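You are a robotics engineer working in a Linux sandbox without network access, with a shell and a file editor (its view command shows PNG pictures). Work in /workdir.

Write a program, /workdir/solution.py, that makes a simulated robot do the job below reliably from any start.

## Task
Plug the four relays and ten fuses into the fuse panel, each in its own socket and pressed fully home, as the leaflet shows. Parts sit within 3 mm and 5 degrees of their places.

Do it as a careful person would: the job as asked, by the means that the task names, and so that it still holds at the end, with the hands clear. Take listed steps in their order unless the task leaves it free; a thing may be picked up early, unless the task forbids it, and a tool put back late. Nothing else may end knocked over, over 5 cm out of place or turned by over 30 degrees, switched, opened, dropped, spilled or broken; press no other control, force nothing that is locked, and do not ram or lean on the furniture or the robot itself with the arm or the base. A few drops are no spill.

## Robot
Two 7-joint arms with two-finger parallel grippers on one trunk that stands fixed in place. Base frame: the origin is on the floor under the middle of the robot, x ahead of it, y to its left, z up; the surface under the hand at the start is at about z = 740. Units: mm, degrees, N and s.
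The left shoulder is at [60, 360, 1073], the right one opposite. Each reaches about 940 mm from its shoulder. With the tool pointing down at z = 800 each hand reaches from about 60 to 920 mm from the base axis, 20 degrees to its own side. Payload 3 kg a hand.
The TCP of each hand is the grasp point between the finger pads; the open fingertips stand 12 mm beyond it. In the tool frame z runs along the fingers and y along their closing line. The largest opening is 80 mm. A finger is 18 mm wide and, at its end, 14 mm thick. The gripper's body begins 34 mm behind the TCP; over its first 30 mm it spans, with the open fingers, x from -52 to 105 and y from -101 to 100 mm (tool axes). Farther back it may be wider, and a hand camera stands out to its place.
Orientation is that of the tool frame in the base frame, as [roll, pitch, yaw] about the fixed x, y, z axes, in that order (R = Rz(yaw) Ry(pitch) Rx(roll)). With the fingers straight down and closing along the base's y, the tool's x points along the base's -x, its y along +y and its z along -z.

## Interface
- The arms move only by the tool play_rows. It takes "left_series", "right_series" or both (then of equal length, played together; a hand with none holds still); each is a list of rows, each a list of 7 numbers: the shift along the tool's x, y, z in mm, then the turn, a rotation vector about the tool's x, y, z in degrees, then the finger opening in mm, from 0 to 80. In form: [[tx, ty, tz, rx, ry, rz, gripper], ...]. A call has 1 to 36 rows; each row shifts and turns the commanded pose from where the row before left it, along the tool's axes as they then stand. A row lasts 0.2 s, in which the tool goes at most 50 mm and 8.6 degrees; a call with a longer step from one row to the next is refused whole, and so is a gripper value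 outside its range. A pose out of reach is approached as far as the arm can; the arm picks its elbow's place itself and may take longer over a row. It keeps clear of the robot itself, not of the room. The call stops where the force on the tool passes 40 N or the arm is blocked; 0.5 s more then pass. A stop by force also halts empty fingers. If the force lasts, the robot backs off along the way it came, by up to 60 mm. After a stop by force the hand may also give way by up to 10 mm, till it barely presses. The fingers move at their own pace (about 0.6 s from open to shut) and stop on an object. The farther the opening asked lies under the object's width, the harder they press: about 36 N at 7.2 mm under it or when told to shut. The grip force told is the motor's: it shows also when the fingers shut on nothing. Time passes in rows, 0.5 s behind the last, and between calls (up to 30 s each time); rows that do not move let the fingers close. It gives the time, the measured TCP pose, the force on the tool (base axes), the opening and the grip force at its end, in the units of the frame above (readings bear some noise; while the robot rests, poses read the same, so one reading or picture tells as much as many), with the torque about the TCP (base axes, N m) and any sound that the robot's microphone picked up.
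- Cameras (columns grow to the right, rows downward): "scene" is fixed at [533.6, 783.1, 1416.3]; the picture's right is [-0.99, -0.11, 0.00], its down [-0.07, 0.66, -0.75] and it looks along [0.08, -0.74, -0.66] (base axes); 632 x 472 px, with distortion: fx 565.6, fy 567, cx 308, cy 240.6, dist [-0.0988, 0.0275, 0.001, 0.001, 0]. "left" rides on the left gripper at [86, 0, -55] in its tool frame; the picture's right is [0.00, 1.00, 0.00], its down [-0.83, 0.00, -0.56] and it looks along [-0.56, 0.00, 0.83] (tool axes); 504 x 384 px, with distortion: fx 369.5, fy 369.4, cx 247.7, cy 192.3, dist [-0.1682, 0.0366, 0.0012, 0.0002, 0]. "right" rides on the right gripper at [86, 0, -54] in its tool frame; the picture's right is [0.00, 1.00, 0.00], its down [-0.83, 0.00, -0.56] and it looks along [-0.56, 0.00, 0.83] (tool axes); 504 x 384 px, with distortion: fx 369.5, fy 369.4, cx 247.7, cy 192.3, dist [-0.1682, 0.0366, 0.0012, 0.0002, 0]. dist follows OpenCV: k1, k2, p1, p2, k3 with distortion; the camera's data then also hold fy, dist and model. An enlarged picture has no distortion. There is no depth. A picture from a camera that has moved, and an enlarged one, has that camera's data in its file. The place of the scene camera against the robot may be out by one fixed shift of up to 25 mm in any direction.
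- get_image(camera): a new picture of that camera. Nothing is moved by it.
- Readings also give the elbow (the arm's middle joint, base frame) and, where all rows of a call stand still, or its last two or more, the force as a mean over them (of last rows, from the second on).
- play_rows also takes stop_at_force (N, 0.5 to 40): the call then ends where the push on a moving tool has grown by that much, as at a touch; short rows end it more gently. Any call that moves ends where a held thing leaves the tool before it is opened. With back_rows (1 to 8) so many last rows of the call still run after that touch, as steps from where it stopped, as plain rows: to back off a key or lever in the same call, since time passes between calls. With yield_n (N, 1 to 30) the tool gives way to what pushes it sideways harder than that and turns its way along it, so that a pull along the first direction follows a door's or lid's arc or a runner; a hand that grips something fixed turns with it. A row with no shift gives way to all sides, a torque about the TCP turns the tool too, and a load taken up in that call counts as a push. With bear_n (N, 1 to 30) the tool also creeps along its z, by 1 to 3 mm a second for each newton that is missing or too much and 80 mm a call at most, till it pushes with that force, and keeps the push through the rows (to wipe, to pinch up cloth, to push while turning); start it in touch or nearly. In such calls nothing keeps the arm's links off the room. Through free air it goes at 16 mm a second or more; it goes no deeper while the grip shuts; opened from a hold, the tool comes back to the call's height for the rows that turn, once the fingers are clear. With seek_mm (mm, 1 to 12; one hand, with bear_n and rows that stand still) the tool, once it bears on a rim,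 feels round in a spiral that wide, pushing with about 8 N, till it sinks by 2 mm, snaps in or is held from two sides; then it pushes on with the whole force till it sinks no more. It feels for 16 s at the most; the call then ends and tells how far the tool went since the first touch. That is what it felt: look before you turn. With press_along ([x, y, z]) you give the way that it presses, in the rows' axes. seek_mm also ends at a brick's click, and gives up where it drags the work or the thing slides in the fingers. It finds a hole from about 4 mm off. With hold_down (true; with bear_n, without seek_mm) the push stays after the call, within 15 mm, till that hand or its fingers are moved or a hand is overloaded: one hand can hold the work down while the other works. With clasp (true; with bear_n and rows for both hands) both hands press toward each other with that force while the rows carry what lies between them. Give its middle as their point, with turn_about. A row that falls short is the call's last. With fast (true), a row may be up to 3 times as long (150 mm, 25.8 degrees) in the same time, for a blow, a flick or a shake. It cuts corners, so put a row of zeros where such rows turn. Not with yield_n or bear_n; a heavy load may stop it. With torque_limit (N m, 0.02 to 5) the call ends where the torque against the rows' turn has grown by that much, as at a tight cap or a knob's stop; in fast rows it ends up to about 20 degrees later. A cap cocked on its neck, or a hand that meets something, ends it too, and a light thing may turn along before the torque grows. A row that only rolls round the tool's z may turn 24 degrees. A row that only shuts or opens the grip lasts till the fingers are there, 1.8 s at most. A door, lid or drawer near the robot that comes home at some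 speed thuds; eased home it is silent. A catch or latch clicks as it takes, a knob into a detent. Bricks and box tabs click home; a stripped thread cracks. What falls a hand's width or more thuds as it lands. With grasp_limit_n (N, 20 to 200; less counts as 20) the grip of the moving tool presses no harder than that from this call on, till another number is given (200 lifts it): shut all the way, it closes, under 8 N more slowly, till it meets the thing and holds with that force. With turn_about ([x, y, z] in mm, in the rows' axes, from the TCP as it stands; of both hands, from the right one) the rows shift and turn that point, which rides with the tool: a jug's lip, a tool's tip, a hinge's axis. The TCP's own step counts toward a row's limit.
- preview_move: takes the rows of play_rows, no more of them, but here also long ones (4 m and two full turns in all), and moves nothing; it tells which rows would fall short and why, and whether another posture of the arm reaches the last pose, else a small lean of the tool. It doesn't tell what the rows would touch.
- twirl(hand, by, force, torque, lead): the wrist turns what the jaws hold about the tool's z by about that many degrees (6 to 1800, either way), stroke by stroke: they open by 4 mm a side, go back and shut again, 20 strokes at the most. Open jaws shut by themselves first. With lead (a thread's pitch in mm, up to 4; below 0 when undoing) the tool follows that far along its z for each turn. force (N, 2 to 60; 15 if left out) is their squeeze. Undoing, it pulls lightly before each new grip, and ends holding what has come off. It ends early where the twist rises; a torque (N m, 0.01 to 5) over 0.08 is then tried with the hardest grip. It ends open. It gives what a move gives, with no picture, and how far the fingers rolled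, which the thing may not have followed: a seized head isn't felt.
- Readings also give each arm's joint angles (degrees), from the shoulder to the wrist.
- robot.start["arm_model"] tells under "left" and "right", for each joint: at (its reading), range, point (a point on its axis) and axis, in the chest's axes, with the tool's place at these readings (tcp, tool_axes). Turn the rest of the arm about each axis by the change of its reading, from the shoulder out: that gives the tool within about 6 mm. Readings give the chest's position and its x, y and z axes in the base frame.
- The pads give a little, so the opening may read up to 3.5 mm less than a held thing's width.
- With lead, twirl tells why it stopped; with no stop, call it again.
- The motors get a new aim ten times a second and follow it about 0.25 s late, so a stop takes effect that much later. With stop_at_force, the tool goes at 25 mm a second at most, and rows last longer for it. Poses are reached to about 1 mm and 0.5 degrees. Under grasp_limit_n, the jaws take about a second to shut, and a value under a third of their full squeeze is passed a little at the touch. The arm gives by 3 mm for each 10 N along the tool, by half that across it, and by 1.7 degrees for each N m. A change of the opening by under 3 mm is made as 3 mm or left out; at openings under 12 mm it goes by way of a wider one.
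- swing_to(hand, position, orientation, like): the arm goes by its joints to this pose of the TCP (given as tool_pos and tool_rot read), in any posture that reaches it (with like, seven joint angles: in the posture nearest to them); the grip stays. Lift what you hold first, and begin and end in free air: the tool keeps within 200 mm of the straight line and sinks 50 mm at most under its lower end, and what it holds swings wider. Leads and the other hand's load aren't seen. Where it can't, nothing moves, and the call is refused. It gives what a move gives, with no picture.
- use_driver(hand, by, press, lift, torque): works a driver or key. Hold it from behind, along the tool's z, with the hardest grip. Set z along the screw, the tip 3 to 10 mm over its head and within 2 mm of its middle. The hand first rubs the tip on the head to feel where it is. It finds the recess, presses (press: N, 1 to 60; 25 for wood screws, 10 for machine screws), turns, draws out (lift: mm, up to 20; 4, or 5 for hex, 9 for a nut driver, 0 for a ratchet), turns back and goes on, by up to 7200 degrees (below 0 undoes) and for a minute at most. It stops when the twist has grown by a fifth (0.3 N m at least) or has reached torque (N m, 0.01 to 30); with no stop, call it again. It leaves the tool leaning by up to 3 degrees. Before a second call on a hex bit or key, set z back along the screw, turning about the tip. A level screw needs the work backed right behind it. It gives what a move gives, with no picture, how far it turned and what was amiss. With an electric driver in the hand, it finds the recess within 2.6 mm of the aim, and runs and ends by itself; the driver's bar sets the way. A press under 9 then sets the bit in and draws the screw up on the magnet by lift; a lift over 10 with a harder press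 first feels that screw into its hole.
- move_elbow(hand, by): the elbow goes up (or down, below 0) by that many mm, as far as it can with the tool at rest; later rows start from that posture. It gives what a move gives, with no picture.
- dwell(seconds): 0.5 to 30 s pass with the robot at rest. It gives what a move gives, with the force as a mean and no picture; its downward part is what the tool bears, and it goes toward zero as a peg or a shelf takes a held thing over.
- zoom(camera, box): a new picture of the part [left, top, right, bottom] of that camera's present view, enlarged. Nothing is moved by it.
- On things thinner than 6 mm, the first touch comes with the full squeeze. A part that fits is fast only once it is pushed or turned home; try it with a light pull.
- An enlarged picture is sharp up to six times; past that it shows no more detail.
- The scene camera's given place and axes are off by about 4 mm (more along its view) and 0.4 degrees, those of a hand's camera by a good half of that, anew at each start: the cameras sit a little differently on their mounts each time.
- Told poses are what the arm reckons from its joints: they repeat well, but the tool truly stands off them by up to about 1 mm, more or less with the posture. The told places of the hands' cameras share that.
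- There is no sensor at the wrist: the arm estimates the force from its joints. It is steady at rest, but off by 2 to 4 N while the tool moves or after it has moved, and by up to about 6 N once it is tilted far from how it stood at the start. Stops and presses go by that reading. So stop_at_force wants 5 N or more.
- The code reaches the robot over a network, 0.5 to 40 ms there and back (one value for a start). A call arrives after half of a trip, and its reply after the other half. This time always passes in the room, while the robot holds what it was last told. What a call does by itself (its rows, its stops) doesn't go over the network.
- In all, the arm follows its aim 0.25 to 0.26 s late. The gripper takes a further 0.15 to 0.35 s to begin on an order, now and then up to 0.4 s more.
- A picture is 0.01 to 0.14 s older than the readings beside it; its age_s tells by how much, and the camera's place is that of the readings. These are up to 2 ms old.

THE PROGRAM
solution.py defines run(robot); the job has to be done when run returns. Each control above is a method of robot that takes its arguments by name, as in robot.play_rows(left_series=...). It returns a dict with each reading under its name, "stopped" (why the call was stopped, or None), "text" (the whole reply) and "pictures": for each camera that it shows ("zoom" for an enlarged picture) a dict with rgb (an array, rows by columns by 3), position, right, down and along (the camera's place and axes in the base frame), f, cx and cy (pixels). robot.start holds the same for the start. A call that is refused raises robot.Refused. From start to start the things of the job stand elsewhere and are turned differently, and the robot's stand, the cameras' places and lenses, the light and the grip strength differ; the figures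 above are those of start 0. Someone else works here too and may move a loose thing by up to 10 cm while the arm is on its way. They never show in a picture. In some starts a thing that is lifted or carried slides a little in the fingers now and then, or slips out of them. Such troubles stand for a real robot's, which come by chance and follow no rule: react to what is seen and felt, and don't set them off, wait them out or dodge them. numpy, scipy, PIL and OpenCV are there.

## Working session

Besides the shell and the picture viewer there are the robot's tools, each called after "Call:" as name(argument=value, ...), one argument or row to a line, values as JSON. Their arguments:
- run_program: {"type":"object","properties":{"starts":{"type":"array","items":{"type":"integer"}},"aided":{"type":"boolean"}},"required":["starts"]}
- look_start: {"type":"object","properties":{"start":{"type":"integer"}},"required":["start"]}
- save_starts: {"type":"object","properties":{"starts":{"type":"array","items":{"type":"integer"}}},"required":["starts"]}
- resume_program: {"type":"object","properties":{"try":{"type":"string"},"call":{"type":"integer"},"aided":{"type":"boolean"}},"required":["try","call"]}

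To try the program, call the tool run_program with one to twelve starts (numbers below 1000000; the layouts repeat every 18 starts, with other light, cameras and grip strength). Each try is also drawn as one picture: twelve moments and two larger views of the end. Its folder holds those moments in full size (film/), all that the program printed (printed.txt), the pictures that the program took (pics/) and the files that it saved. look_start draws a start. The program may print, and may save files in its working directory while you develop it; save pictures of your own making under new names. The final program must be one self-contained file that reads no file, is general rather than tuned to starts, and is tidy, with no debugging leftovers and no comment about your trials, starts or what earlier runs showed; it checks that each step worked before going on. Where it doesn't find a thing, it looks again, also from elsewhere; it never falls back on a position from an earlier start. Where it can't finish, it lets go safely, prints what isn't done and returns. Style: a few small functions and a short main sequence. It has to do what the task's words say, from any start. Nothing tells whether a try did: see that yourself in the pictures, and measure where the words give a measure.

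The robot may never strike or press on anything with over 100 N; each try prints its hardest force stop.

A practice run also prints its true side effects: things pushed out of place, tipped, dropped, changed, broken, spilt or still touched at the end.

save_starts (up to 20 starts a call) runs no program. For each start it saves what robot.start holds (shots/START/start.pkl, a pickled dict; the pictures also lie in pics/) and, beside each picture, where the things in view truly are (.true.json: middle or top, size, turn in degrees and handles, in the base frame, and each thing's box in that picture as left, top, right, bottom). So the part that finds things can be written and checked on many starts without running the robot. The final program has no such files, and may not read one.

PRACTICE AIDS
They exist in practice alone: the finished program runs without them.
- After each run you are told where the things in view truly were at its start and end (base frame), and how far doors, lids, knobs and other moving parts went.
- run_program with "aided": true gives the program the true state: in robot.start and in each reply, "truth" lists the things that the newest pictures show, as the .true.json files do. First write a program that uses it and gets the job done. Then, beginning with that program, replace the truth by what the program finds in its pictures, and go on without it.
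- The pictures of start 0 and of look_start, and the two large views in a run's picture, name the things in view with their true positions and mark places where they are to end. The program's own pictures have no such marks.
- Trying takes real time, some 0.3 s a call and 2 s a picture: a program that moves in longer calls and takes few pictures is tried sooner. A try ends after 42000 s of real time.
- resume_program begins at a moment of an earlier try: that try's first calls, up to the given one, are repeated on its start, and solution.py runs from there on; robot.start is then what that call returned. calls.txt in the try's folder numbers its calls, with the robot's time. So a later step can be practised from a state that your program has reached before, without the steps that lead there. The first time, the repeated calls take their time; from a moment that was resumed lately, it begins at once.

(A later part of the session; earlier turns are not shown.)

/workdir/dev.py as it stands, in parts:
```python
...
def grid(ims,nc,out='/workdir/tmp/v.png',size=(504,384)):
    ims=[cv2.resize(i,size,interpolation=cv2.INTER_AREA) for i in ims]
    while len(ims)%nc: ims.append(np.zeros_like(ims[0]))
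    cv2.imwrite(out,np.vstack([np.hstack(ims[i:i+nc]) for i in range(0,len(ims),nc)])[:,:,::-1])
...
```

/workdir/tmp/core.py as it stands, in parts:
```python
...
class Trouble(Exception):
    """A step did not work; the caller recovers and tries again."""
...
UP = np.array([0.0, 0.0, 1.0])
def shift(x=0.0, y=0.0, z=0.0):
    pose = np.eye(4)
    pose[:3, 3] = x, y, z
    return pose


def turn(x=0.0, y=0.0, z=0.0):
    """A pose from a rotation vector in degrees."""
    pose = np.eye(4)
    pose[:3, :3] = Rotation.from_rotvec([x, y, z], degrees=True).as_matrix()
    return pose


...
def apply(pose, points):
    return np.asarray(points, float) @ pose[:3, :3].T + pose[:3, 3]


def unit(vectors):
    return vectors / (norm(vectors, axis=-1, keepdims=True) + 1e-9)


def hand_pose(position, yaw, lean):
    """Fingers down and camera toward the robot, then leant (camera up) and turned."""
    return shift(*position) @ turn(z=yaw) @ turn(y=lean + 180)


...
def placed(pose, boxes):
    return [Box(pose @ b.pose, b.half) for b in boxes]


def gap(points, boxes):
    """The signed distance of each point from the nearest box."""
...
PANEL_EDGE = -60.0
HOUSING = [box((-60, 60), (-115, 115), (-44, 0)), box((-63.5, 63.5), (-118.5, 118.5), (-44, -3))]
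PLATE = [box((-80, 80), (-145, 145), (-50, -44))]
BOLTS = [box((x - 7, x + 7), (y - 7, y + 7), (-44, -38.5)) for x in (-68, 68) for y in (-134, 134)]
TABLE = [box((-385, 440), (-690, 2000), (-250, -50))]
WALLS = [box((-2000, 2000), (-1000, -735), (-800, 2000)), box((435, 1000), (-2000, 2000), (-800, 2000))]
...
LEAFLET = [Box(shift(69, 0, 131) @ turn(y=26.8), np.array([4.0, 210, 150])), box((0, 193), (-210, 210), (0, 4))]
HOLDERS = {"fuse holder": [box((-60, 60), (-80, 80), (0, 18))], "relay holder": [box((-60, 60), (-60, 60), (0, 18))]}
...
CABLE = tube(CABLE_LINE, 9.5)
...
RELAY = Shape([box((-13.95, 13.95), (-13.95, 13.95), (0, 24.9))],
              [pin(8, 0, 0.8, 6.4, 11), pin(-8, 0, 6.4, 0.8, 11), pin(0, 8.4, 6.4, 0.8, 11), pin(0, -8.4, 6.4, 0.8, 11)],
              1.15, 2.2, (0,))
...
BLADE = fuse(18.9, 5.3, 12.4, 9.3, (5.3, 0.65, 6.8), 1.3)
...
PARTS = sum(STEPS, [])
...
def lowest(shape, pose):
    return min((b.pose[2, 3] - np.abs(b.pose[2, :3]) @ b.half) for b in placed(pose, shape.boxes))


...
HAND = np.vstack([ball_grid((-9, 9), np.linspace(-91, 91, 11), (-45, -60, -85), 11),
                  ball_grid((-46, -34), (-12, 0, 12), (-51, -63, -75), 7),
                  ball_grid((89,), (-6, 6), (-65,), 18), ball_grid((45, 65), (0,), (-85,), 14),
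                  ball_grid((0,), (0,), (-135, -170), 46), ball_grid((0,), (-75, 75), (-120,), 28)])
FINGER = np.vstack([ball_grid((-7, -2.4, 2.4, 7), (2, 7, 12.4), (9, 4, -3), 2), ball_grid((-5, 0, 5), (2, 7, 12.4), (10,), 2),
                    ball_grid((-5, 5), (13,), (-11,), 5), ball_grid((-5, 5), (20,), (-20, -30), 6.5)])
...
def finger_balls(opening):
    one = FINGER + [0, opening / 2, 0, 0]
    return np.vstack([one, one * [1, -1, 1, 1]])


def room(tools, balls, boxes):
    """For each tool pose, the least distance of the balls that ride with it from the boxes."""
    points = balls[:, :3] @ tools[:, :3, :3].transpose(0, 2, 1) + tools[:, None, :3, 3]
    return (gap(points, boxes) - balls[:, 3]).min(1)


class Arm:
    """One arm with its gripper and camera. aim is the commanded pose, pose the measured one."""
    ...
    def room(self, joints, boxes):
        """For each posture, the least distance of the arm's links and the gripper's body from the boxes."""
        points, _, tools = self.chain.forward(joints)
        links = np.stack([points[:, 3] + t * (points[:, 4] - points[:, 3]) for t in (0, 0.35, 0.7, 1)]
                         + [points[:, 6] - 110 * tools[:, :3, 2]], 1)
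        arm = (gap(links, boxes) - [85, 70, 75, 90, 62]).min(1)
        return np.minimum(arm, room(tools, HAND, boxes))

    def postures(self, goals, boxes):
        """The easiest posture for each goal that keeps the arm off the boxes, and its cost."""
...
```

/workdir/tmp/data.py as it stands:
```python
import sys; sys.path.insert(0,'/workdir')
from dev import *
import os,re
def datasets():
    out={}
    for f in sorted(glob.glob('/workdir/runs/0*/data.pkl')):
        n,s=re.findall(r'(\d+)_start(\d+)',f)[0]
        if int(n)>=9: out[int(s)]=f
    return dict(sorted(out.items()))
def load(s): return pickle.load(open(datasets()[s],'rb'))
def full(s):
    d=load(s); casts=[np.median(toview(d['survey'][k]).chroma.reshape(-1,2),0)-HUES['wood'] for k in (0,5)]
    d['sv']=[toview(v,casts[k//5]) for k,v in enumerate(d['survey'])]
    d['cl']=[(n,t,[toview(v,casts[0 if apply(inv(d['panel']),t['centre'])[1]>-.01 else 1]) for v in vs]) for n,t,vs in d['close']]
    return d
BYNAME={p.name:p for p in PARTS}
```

```bash
cd /workdir; cat > src/g_plan.py <<'E'


# ---------------------------------------------------------------- planning a part's way

Grasps = namedtuple("Grasps", "tools widths plays kinds costs")
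Plan = namedtuple("Plan", "arm tool width play goal")
TIP_GAP = 0.7


def near(boxes, point, reach):
    return [b for b in boxes if gap(point, [b]) < reach]


def sinking(tools):
    """The direction across the closing line that points down most."""
    return unit(tools[..., :3, 1] * tools[..., 2:3, 1] - UP)


def moved(tools, by):
    tools = tools.copy()
    tools[..., :3, 3] += by
    return tools


def tip_level(tools, opening):
    """The height of the fingertips' lowest corner."""
    return tools[..., 2, 3] + 12 * tools[..., 2, 2] - np.abs(tools[..., 2, :2]) @ [9, opening / 2 + 14.5]


def pad_grasps(shape, pose, axis, sign):
    """Tool poses that close along one axis of a part, with their tilts and the area that the pads cover."""
    size = np.array([shape.width, shape.thickness, shape.height])
    width = size[axis] + shape.pin * (axis == 2)
    level = shift(*apply(pose, shape.middle - UP * (width - size[axis]) / 2))
    level[:3, 1] = sign * pose[:3, axis]
    level[:3, 2] = sinking(level)
    level[:3, 0] = np.cross(level[:3, 1], level[:3, 2])
    tilts = np.arange(-50, 90, 10)
    slides = np.array([shift(x, 0, -3) for x in np.arange(-1, 1.01, 0.125) * (2.5 if axis == 2 else shape.height * 0.8)])
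    tools = (level @ slides[:, None] @ np.array([turn(y=tilt) for tilt in tilts])).reshape(-1, 4, 4)
    short = np.maximum(lowest(shape, pose) + TIP_GAP - tip_level(tools, width + 6), 0) / -level[2, 2]
    tools = np.vstack([moved(tools, -level[:3, 2] * (short[:, None] + rise)) for rise in (0, 1.5, 3, 6)])
    face = [np.arange(0.5 - long / 2, long / 2) if k != axis else [0] for k, long in enumerate(size)]
    points = apply(pose, shape.middle + list(itertools.product(*face)))
    local = (points - tools[:, None, :3, 3]) @ tools[:, :3, :3]
    covered = np.clip(9 - np.abs(local[..., 0]), 0, 1) * np.clip(9 - np.abs(local[..., 2] - 3), 0, 1)
    return tools, width, np.resize(tilts, len(tools)), covered.sum(1)


def finger_room(tools, width, play, boxes):
    """How far the fingers, shut or open by their play, stay from the boxes on their way down to each pose."""
    balls, boxes = np.vstack([finger_balls(width), finger_balls(width + 2 * play)]), near(boxes, tools[0, :3, 3], 110)
    return np.minimum(*(room(moved(tools, -sinking(tools) * back), balls, boxes) for back in (2, 12)))


def grasps(shape, pose, boxes):
    """The grasps of a part that keep the hand off the boxes."""
    found = []
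    for axis, sign in itertools.product(range(3), (1, -1)):
        if abs(pose[2, axis]) < 0.6:
            tools, width, tilts, area = pad_grasps(shape, pose, axis, sign)
            enough = 0.75 * shape.height * shape.thickness if shape is BLADE else 130
            keep = (area > 0.4 * enough) & (room(tools, HAND, near(boxes, pose[:3, 3], 260)) > 2.5)
            for play in (4.5, 2.5) if keep.any() else ():
                free = finger_room(tools[keep], width, play, boxes)
                costs = (4 * np.maximum(1 - area[keep] / enough, 0) - 0.1 * area[keep] / enough + (0, 1, 2.5)[axis] * (shape is not RELAY or axis == 2)
                         + np.maximum(2.6 - free, 0) + (play < 4))
                found += [(tool, width, play, 1000 * (2 * axis + (sign > 0)) + tilt, cost)
                          for tool, tilt, cost, fine in zip(tools[keep], tilts[keep], costs, free > 0.9) if fine]
    if not found:
        raise Trouble("no room for the fingers")
    return Grasps(*map(np.array, zip(*sorted(found, key=lambda grasp: grasp[-1]))))
E
export OMP_NUM_THREADS=1 OPENBLAS_NUM_THREADS=1; cat > tmp/t10.py <<'E'
import sys; sys.path.insert(0,'/workdir/tmp')
from data import *
R=pickle.load(open('/workdir/tmp/loc2.pkl','rb'))
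R=[(r[0],r[1],r[-1]) for r in R]; pickle.dump(R,open('/workdir/tmp/poses.pkl','wb'))
D={s:load(s) for s in range(18)}
pickle.dump({s:(d['panel'],d['truth']) for s,d in D.items()},open('/workdir/tmp/truths.pkl','wb'))
for s in range(18):
    d=D[s]; print(s,[(n,t['centre'],t['size'],t['yaw']) for n,t in d['truth'].items() if n=='leaflet'])
E
python tmp/t10.py
```

```text
0 [('leaflet', [987.0, 59.0, 873.0], [420.0, 193.0, 265.0], -97.0)]
1 [('leaflet', [946.0, -3.0, 873.0], [420.0, 193.0, 265.0], -98.0)]
2 [('leaflet', [887.0, 32.0, 873.0], [420.0, 193.0, 265.0], -103.0)]
3 [('leaflet', [933.0, -50.0, 873.0], [420.0, 193.0, 265.0], -84.0)]
4 [('leaflet', [963.0, -51.0, 873.0], [420.0, 193.0, 265.0], -87.0)]
5 [('leaflet', [1009.0, 22.0, 873.0], [420.0, 193.0, 265.0], -91.0)]
6 [('leaflet', [945.0, -8.0, 873.0], [420.0, 193.0, 265.0], -83.0)]
7 [('leaflet', [896.0, -83.0, 873.0], [420.0, 193.0, 265.0], -95.0)]
8 [('leaflet', [860.0, 213.0, 873.0], [420.0, 193.0, 265.0], -89.0)]
9 [('leaflet', [847.0, 33.0, 873.0], [420.0, 193.0, 265.0], -89.0)]
10 [('leaflet', [994.0, 99.0, 873.0], [420.0, 193.0, 265.0], -88.0)]
11 [('leaflet', [1008.0, 62.0, 873.0], [420.0, 193.0, 265.0], -91.0)]
12 [('leaflet', [845.0, 37.0, 873.0], [420.0, 193.0, 265.0], -90.0)]
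13 [('leaflet', [1025.0, -101.0, 873.0], [420.0, 193.0, 265.0], -80.0)]
14 [('leaflet', [994.0, 18.0, 873.0], [420.0, 193.0, 265.0], -84.0)]
15 [('leaflet', [937.0, 27.0, 873.0], [420.0, 193.0, 265.0], -88.0)]
16 [('leaflet', [878.0, 22.0, 873.0], [420.0, 193.0, 265.0], -95.0)]
17 [('leaflet', [1007.0, 173.0, 873.0], [420.0, 193.0, 265.0], -83.0)]
```

```bash
cd /workdir; cat > src/g_plan.py <<'E'


# ---------------------------------------------------------------- planning a part's way

Grasps = namedtuple("Grasps", "tools widths plays kinds costs")
Plan = namedtuple("Plan", "arm tool width play goal")
TIP_GAP = 0.7


def near(boxes, point, reach):
    return [b for b in boxes if gap(point, [b]) < reach]


def sinking(tools):
    """The direction across the closing line that points down most."""
    return unit(tools[..., :3, 1] * tools[..., 2:3, 1] - UP)


def moved(tools, by):
    tools = tools.copy()
    tools[..., :3, 3] += by
    return tools


def tip_level(tools, opening):
    """The height of the fingertips' lowest corner."""
    return tools[..., 2, 3] + 12 * tools[..., 2, 2] - np.abs(tools[..., 2, :2]) @ [9, opening / 2 + 14.5]


def pad_grasps(shape, pose, axis, sign):
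    """Tool poses that close along one axis of a part: with the width, their tilts and the area that the pads cover."""
    size = np.array([shape.width, shape.thickness, shape.height])
    width = size[axis] + shape.pin * (axis == 2)
    level = shift(*apply(pose, shape.middle - UP * (width - size[axis]) / 2))
    level[:3, 1] = sign * pose[:3, axis]
    level[:3, 2] = sinking(level)
    level[:3, 0] = np.cross(level[:3, 1], level[:3, 2])
    tilts = np.arange(-50, 90, 10)
    slides = np.linspace(-2.5, 2.5, 5) if axis == 2 else np.linspace(-8, 8, 17) * (0.5 + shape.height / 16)
    tools = level @ np.array([shift(slide, 0, 0) @ turn(y=tilt) @ shift(z=-3) for slide in slides for tilt in tilts])
    short = np.maximum(lowest(shape, pose) + TIP_GAP - tip_level(tools, width + 6), 0) / -level[2, 2]
    tools = np.vstack([moved(tools, -level[:3, 2] * (short[:, None] + rise)) for rise in (0, 1.5, 3, 6)])
    face = [np.linspace(0.5 - long / 2, long / 2 - 0.5, 9) if k != axis else [0] for k, long in enumerate(size)]
    local = (apply(pose, shape.middle + list(itertools.product(*face))) - tools[:, None, :3, 3]) @ tools[:, :3, :3]
    covered = np.clip(9.5 - np.abs(local[..., ::2] - [0, 3]), 0, 1).prod(2).mean(1)
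    return tools, width, np.resize(tilts, len(tools)), covered * size.prod() / size[axis]


def finger_room(tools, widths, plays, boxes):
    """How far the fingers, shut or open by their play, stay from the boxes just before they are at each pose."""
    least, boxes = np.full(len(tools), 2.6), near(boxes, tools[0, :3, 3], 110)
    for side, out, back in itertools.product((-1, 1), (widths / 2, widths / 2 + plays), (2, 12)):
        finger = moved(tools, tools[:, :3, 1] * side * np.reshape(out, (-1, 1)) - sinking(tools) * back)
        least = np.minimum(least, room(finger, FINGER * [1, side, 1, 1], boxes))
    return least


def grasps(shape, pose, boxes):
    """The grasps of a part that keep the hand off the boxes, the best first."""
    found, enough = [], min(0.7 * shape.height * shape.thickness, 220)
    for axis, sign in itertools.product(range(3), (1, -1)):
        if abs(pose[2, axis]) < 0.6:
            tools, width, tilts, area = pad_grasps(shape, pose, axis, sign)
            keep = (area > 0.35 * enough) & (room(tools, HAND, near(boxes, pose[:3, 3], 260)) > 2.5)
            weak = 3 * np.maximum(1 - area / enough, 0) - 0.1 * area / enough + (0, shape is not RELAY, 2)[axis]
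            for play in (4.5, 2.5) if keep.any() else ():
                free = finger_room(tools[keep], width, play, boxes)
                costs = weak[keep] + 1.5 * (2.6 - free) + (play < 4)
                found += [(tool, width, play, 1000 * (2 * axis + (sign > 0)) + tilt, cost)
                          for tool, tilt, cost, fine in zip(tools[keep], tilts[keep], costs, free > 0.9) if fine]
    if not found:
        raise Trouble("no room for the fingers")
    return Grasps(*map(np.array, zip(*sorted(found, key=lambda grasp: grasp[-1]))))


def stages(shape, panel, boxes):
    """Poses along the panel's front edge, head outward, where a level hand has room to take the part again."""
    found = []
    for y in np.arange(-98, 99, 14):
        pose = panel @ shift(PANEL_EDGE + 5 + shape.height, y, shape.thickness / 2) @ turn(y=-90)
        level = panel @ hand_pose((PANEL_EDGE + 5, y, max(12, shape.thickness / 2)), 180, 80)
        corners = apply(pose, list(itertools.product((0, 9), np.linspace(-1, 1, 9) * shape.width / 2, (0, -shape.pin))))
        if gap(corners + 2 * UP, boxes).min() > 1.9:
            cramped = room(np.array([level, moved(level, [-50, 0, 15])]), HAND, boxes).min() < 5
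            found += [(pose @ turn(z=roll), 4 * cramped + abs(y + 56) / 100 + 4 * (shape is RELAY and roll != 90))
                      for roll in ((0, 90, 180, 270) if shape is RELAY else (90, 270))]
    return found


def pairings(options, pose, goals, boxes, margin):
    """For each goal and each kind of grasp, the best grasp that also fits there: (cost, grasp's number, goal)."""
    pairs = []
    for goal, cost in goals:
        ends = shift(z=-margin) @ goal @ inv(pose) @ options.tools
        fine = ends[:, 2, 2] < -0.1
        fine[fine] = room(ends[fine], HAND, near(boxes, goal[:3, 3], 260)) > 2.5 - margin
        if fine.any():
            fine[fine] = finger_room(ends[fine], options.widths[fine], options.plays[fine], boxes) > 1.5
        for k in np.flatnonzero(fine)[np.unique(options.kinds[fine], return_index=True)[1]]:
            slant = np.arccos(np.clip(-np.array([options.tools[k, 2, 2], ends[k, 2, 2]]), -1, 1))
            pairs.append((cost + options.costs[k] + 0.5 * slant[0] + 2 * slant[1], k, goal))
    return sorted(pairs, key=lambda pair: pair[0])


def reachable(arms, options, pose, pairs, boxes):
    """The cheapest of the pairs that an arm can carry out; the first arm is liked best."""
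    for first in range(0, min(len(pairs), 120), 24):
        costs, numbers, goals = map(np.array, zip(*pairs[first:first + 24]))
        used, back = np.unique(numbers, return_inverse=True)
        tools = np.vstack([goals @ inv(pose) @ options.tools[numbers], options.tools[used]])
        strains = np.array([arm.postures(tools, boxes)[1] for arm in arms])
        totals = costs + strains[:, :len(costs)] + strains[:, len(costs):][:, back] + [[0], [0.7]]
        if np.isfinite(totals).any():
            arm, best = np.unravel_index(totals.argmin(), totals.shape)
            k = numbers[best]
            return Plan(arms[arm], options.tools[k], options.widths[k], options.plays[k], goals[best])
E
export OMP_NUM_THREADS=1 OPENBLAS_NUM_THREADS=1; cat > tmp/t11.py <<'E'
import sys; sys.path.insert(0,'/workdir/tmp')
from data import *
from multiprocessing import Pool
R=pickle.load(open('/workdir/tmp/poses.pkl','rb')); T=pickle.load(open('/workdir/tmp/truths.pkl','rb'))
def fixed(s):
    panel,tr=T[s]; b=placed(panel,HOUSING+PLATE+BOLTS+TABLE+WALLS+CABLE)
    t=tr['leaflet']; b+=placed(shift(*t['centre'])@turn(z=t['yaw']+90)@shift(-96.5,0,-133),LEAFLET)
    for n in HOLDERS: t=tr[n]; b+=placed(shift(*t['centre'])@turn(z=t['yaw']+90)@shift(z=-9),HOLDERS[n])
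    return b
def settle(shape,pose,panel):
    k=np.abs(pose[2,:3]).argmax()
    if abs(pose[2,k])>.995:
        lo=lowest(shape,pose)-panel[2,3]; pose=shift(z=(-50 if lo<-47 else -44)-lo)@pose
    return pose
def job(s):
    class Rb: start=pickle.load(open(f'/workdir/shots/{s}/start.pkl','rb'))
    arms=[Arm(Rb,'right'),Arm(Rb,'left')]; panel=T[s][0]; fx=fixed(s); out=[]
    P={n:settle(BYNAME[n].shape,p,panel) for ss,n,p in R if ss==s}
    for part in PARTS:
        if part.name not in P: out.append(f'{s} {part.name} missing'); continue
        boxes=fx+sum((placed(p,BYNAME[n].shape.boxes) for n,p in P.items() if n!=part.name),[])
        pose=P[part.name]; t0=time.time(); txt=f'{s} {part.name} {apply(inv(panel),pose[:3,3]).round()} up{pose[2,:3].round(1)}'; odd=False
        try:
            op=grasps(part.shape,pose,boxes); t1=time.time()
            pairs=pairings(op,pose,stages(part.shape,panel,boxes),boxes,0); t2=time.time()
            pl=reachable(arms,op,pose,pairs,boxes); t3=time.time()
            if pl is None: txt+=f' NO STAGE n={len(op.tools)} best {op.costs[0]:.1f} kind {op.kinds[0]} pairs {len(pairs)}'; odd=True
            else:
                k=[i for i in range(len(op.tools)) if np.allclose(op.tools[i],pl.tool)][0]
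                txt+=f' {pl.arm.hand[0]} kind {op.kinds[k]} cost {op.costs[k]:.1f} play {pl.play} y {apply(inv(panel),pl.goal[:3,3])[1]:.0f}'
                odd|=op.costs[k]>.8
                op=grasps(part.shape,pl.goal,boxes)
                pairs=pairings(op,pl.goal,[(panel@part.socket@turn(z=t),0) for t in part.shape.turns],boxes,4)
                p2=reachable(arms,op,pl.goal,pairs,boxes)
                if p2 is None: txt+=f' NO INSERT {len(pairs)}'; odd=True
                else:
                    k=[i for i in range(len(op.tools)) if np.allclose(op.tools[i],p2.tool)][0]; e=p2.goal@inv(pl.goal)@p2.tool
                    txt+=f' | {p2.arm.hand[0]} kind {op.kinds[k]} cost {op.costs[k]:.1f} cam {e[:2,0].round(1)} tip {tip_level(e,20)-panel[2,3]:.1f}'
                    odd|=op.costs[k]>.8 or e[1,0]>0 or op.kinds[k]%1000!=80
            txt+=f' t {t1-t0:.1f} {t2-t1:.1f} {t3-t2:.1f} {time.time()-t3:.1f}'
        except Trouble as e: txt+=' '+str(e); odd=True
        if odd or len(sys.argv)>1: out.append(txt)
        P[part.name]=panel@part.socket
    return out
if __name__=='__main__':
    for o in Pool(2).imap(job,[int(a) for a in sys.argv[1:]] or range(18)): print('\n'.join(o),flush=True)
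E
timeout 560 python tmp/t11.py 0 3
```

```text
0 black relay [121. 151. -36.] up[ 0. -1.  0.] l kind 1000 cost -0.1 play 4.5 y -56 | r kind 80 cost -0.1 cam [-0. -1.] tip 6.1 t 1.6 22.1 0.6 3.6
0 green relay [-97. 172. -36.] up[-0. -1.  0.] r kind 1000 cost -0.1 play 4.5 y -56 | r kind 80 cost -0.1 cam [-0. -1.] tip 6.1 t 1.1 38.0 0.8 5.2
0 grey relay [117. 260. -36.] up[-0. -1. -0.] l kind 1000 cost -0.1 play 4.5 y -56 | r kind 80 cost -0.1 cam [-0. -1.] tip 6.1 t 1.3 51.6 0.7 5.8
0 yellow relay [ 41. 375. -36.] up[ 0. -1. -0.] l kind 1000 cost -0.1 play 4.5 y -56 | r kind 80 cost -0.1 cam [-0. -1.] tip 6.1 t 0.6 65.6 0.7 7.2
0 blue maxi fuse [-76.  17. -40.] up[0. 1. 0.] no room for the fingers
0 orange maxi fuse [ 116. -403.  -46.] up[ 0.  1. -0.] r kind 0 cost -0.1 play 4.5 y -56 | r kind 1080 cost 0.7 cam [-0. -1.] tip 4.0 t 0.5 21.6 0.7 4.3
0 green maxi fuse [ 88. -99. -40.] up[ 0.  1. -0.] r kind 0 cost 0.7 play 4.5 y -56 | r kind 1080 cost 0.7 cam [-0. -1.] tip 4.0 t 2.0 1.9 0.7 4.1
0 red maxi fuse [  76. -207.  -45.] up[ 0.  1. -0.] r kind 5010 cost 2.4 play 4.5 y -56 | r kind 1080 cost 0.7 cam [-0. -1.] tip 4.0 t 1.6 1.6 0.8 4.5
0 yellow blade fuse [ 128. -259.  -47.] up[ 0.  1. -0.] r kind 0 cost -0.1 play 4.5 y -56 | r kind 1080 cost 1.2 cam [-0. -1.] tip 3.4 t 1.1 9.6 0.8 3.6
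0 red blade fuse [-194. -175.  -47.] up[-0.  1. -0.] r kind 0 cost -0.1 play 4.5 y -56 | r kind 1080 cost 1.2 cam [-0. -1.] tip 3.4 t 1.2 10.7 0.8 3.8
0 green blade fuse [ -96. -201.  -47.] up[ 0.  1. -0.] r kind 0 cost 0.9 play 4.5 y -56 | r kind 1080 cost 1.2 cam [-0. -1.] tip 3.4 t 1.5 5.3 0.8 4.0
0 brown blade fuse [ 138. -167.  -47.] up[-0.  1.  0.] r kind 1000 cost -0.1 play 4.5 y -56 | r kind 1080 cost 1.2 cam [-0. -1.] tip 3.4 t 1.6 7.1 0.6 4.0
0 blue blade fuse [-211. -240.  -47.] up[ 0.  1. -0.] r kind 0 cost -0.1 play 4.5 y -56 | r kind 1080 cost 1.2 cam [-0. -1.] tip 3.4 t 0.4 13.4 0.8 4.2
0 purple blade fuse [ -89. -169.  -47.] up[ 0.  1. -0.] r kind 1000 cost -0.1 play 4.5 y -56 | r kind 1080 cost 1.2 cam [-0. -1.] tip 3.4 t 1.7 6.0 0.8 4.4
3 black relay [ 82. -75. -31.] up[ 0.1 -1.  -0.2] no room for the fingers
3 green relay [-131.  291.  -36.] up[-0. -1.  0.] l kind 1000 cost -0.1 play 4.5 y -56 | r kind 80 cost -0.1 cam [-0. -1.] tip 6.1 t 0.6 52.2 0.6 4.0
3 grey relay [-67. 154. -32.] up[-0.3 -1.  -0. ] l kind 1000 cost -0.1 play 4.5 y -56 | r kind 80 cost -0.1 cam [-0. -1.] tip 6.1 t 1.3 40.5 0.8 5.5
3 yellow relay [164. 213. -36.] up[-0. -1. -0.] l kind 1000 cost -0.1 play 4.5 y -56 | r kind 80 cost -0.1 cam [-0. -1.] tip 6.1 t 0.7 29.1 0.7 7.5
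3 blue maxi fuse [  -5. -140.  -39.] up[-0.  1. -0.] r kind 5010 cost 2.3 play 4.5 y -56 | r kind 1080 cost 0.7 cam [-0. -1.] tip 4.0 t 1.6 2.6 0.7 4.1
3 orange maxi fuse [  29. -457.  -45.] up[ 0.  1. -0.] r kind 0 cost -0.1 play 4.5 y -56 | r kind 1080 cost 0.7 cam [-0. -1.] tip 4.0 t 0.5 21.4 0.7 3.7
3 green maxi fuse [ 196. -367.  -46.] up[-0.  1. -0.] NO STAGE n=540 best -0.1 kind 1000 pairs 148 t 0.4 8.2 2.9 0.0
3 red maxi fuse [-171.  -61.  -46.] up[ 0.  1. -0.] r kind 0 cost -0.1 play 4.5 y -56 | r kind 1080 cost 0.7 cam [-0. -1.] tip 4.0 t 1.9 14.5 0.6 4.3
3 yellow blade fuse [-75. -73. -41.] up[-0.  1. -0.] no room for the fingers
3 red blade fuse [ 113. -326.  -47.] up[ 0.  1. -0.] r kind 1000 cost -0.1 play 4.5 y -56 | r kind 1080 cost 1.2 cam [-0. -1.] tip 3.4 t 0.5 9.1 0.7 3.6
3 green blade fuse [-163. -133.  -47.] up[ 0.  1. -0.] r kind 0 cost -0.1 play 4.5 y -56 | r kind 1080 cost 1.2 cam [-0. -1.] tip 3.4 t 1.6 9.9 0.8 3.7
3 brown blade fuse [-191. -184.  -48.] up[-0.   1.  -0.2] r kind 0 cost 1.6 play 4.5 y -56 | r kind 1080 cost 1.2 cam [-0. -1.] tip 3.4 t 1.0 5.9 0.8 3.9
3 blue blade fuse [-150.    6.  -47.] up[0. 1. 0.] r kind 0 cost -0.1 play 4.5 y -56 | r kind 1080 cost 1.2 cam [-0. -1.] tip 3.4 t 1.7 5.6 0.8 4.1
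3 purple blade fuse [-169. -281.  -47.] up[-0.  1. -0.] r kind 0 cost -0.1 play 4.5 y -56 | r kind 1080 cost 1.2 cam [-0. -1.] tip 3.4 t 0.4 14.0 0.8 4.5
```

```bash
cd /workdir; export OMP_NUM_THREADS=1 OPENBLAS_NUM_THREADS=1; cat > tmp/t12.py <<'E'
import sys; sys.path.insert(0,'/workdir/tmp')
from data import *
R=pickle.load(open('/workdir/tmp/loc2.pkl','rb')); T=pickle.load(open('/workdir/tmp/truths.pkl','rb'))
ims=[]
for r in R:
    if (r[0],r[1]) in ((0,'blue maxi fuse'),(3,'black relay'),(3,'yellow blade fuse'),(0,'red maxi fuse'),(3,'blue maxi fuse'),(3,'brown blade fuse')):
        p=inv(T[r[0]][0])@r[-1]; print(r[0],r[1],p[:3,3],p[:3,2],T[r[0]][1][r[1]]['centre']-T[r[0]][0][:3,3]); ims+=r[-2]
grid(ims,4,size=(400,305))
E
python tmp/t12.py
```

```text
0 blue maxi fuse [-75.67  16.53 -40.38] [-0.19  0.98  0.  ] [-76.95  19.46 -40.4 ]
0 red maxi fuse [  75.63 -206.57  -45.65] [-0.08  1.   -0.01] [  75.05 -201.54  -46.4 ]
3 black relay [ 82.19 -75.43 -31.01] [ 0.7  -0.7  -0.16] [ 85.56 -79.1  -31.29]
3 blue maxi fuse [  -5.17 -139.92  -39.45] [ 0.96 -0.29 -0.  ] [  -1.44 -140.1   -40.29]
3 yellow blade fuse [-74.89 -73.15 -40.67] [-0.34 -0.94 -0.  ] [-76.44 -75.1  -41.29]
3 brown blade fuse [-190.66 -183.58  -47.61] [-0.08  0.98 -0.18] [-192.44 -179.1   -47.29]
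```

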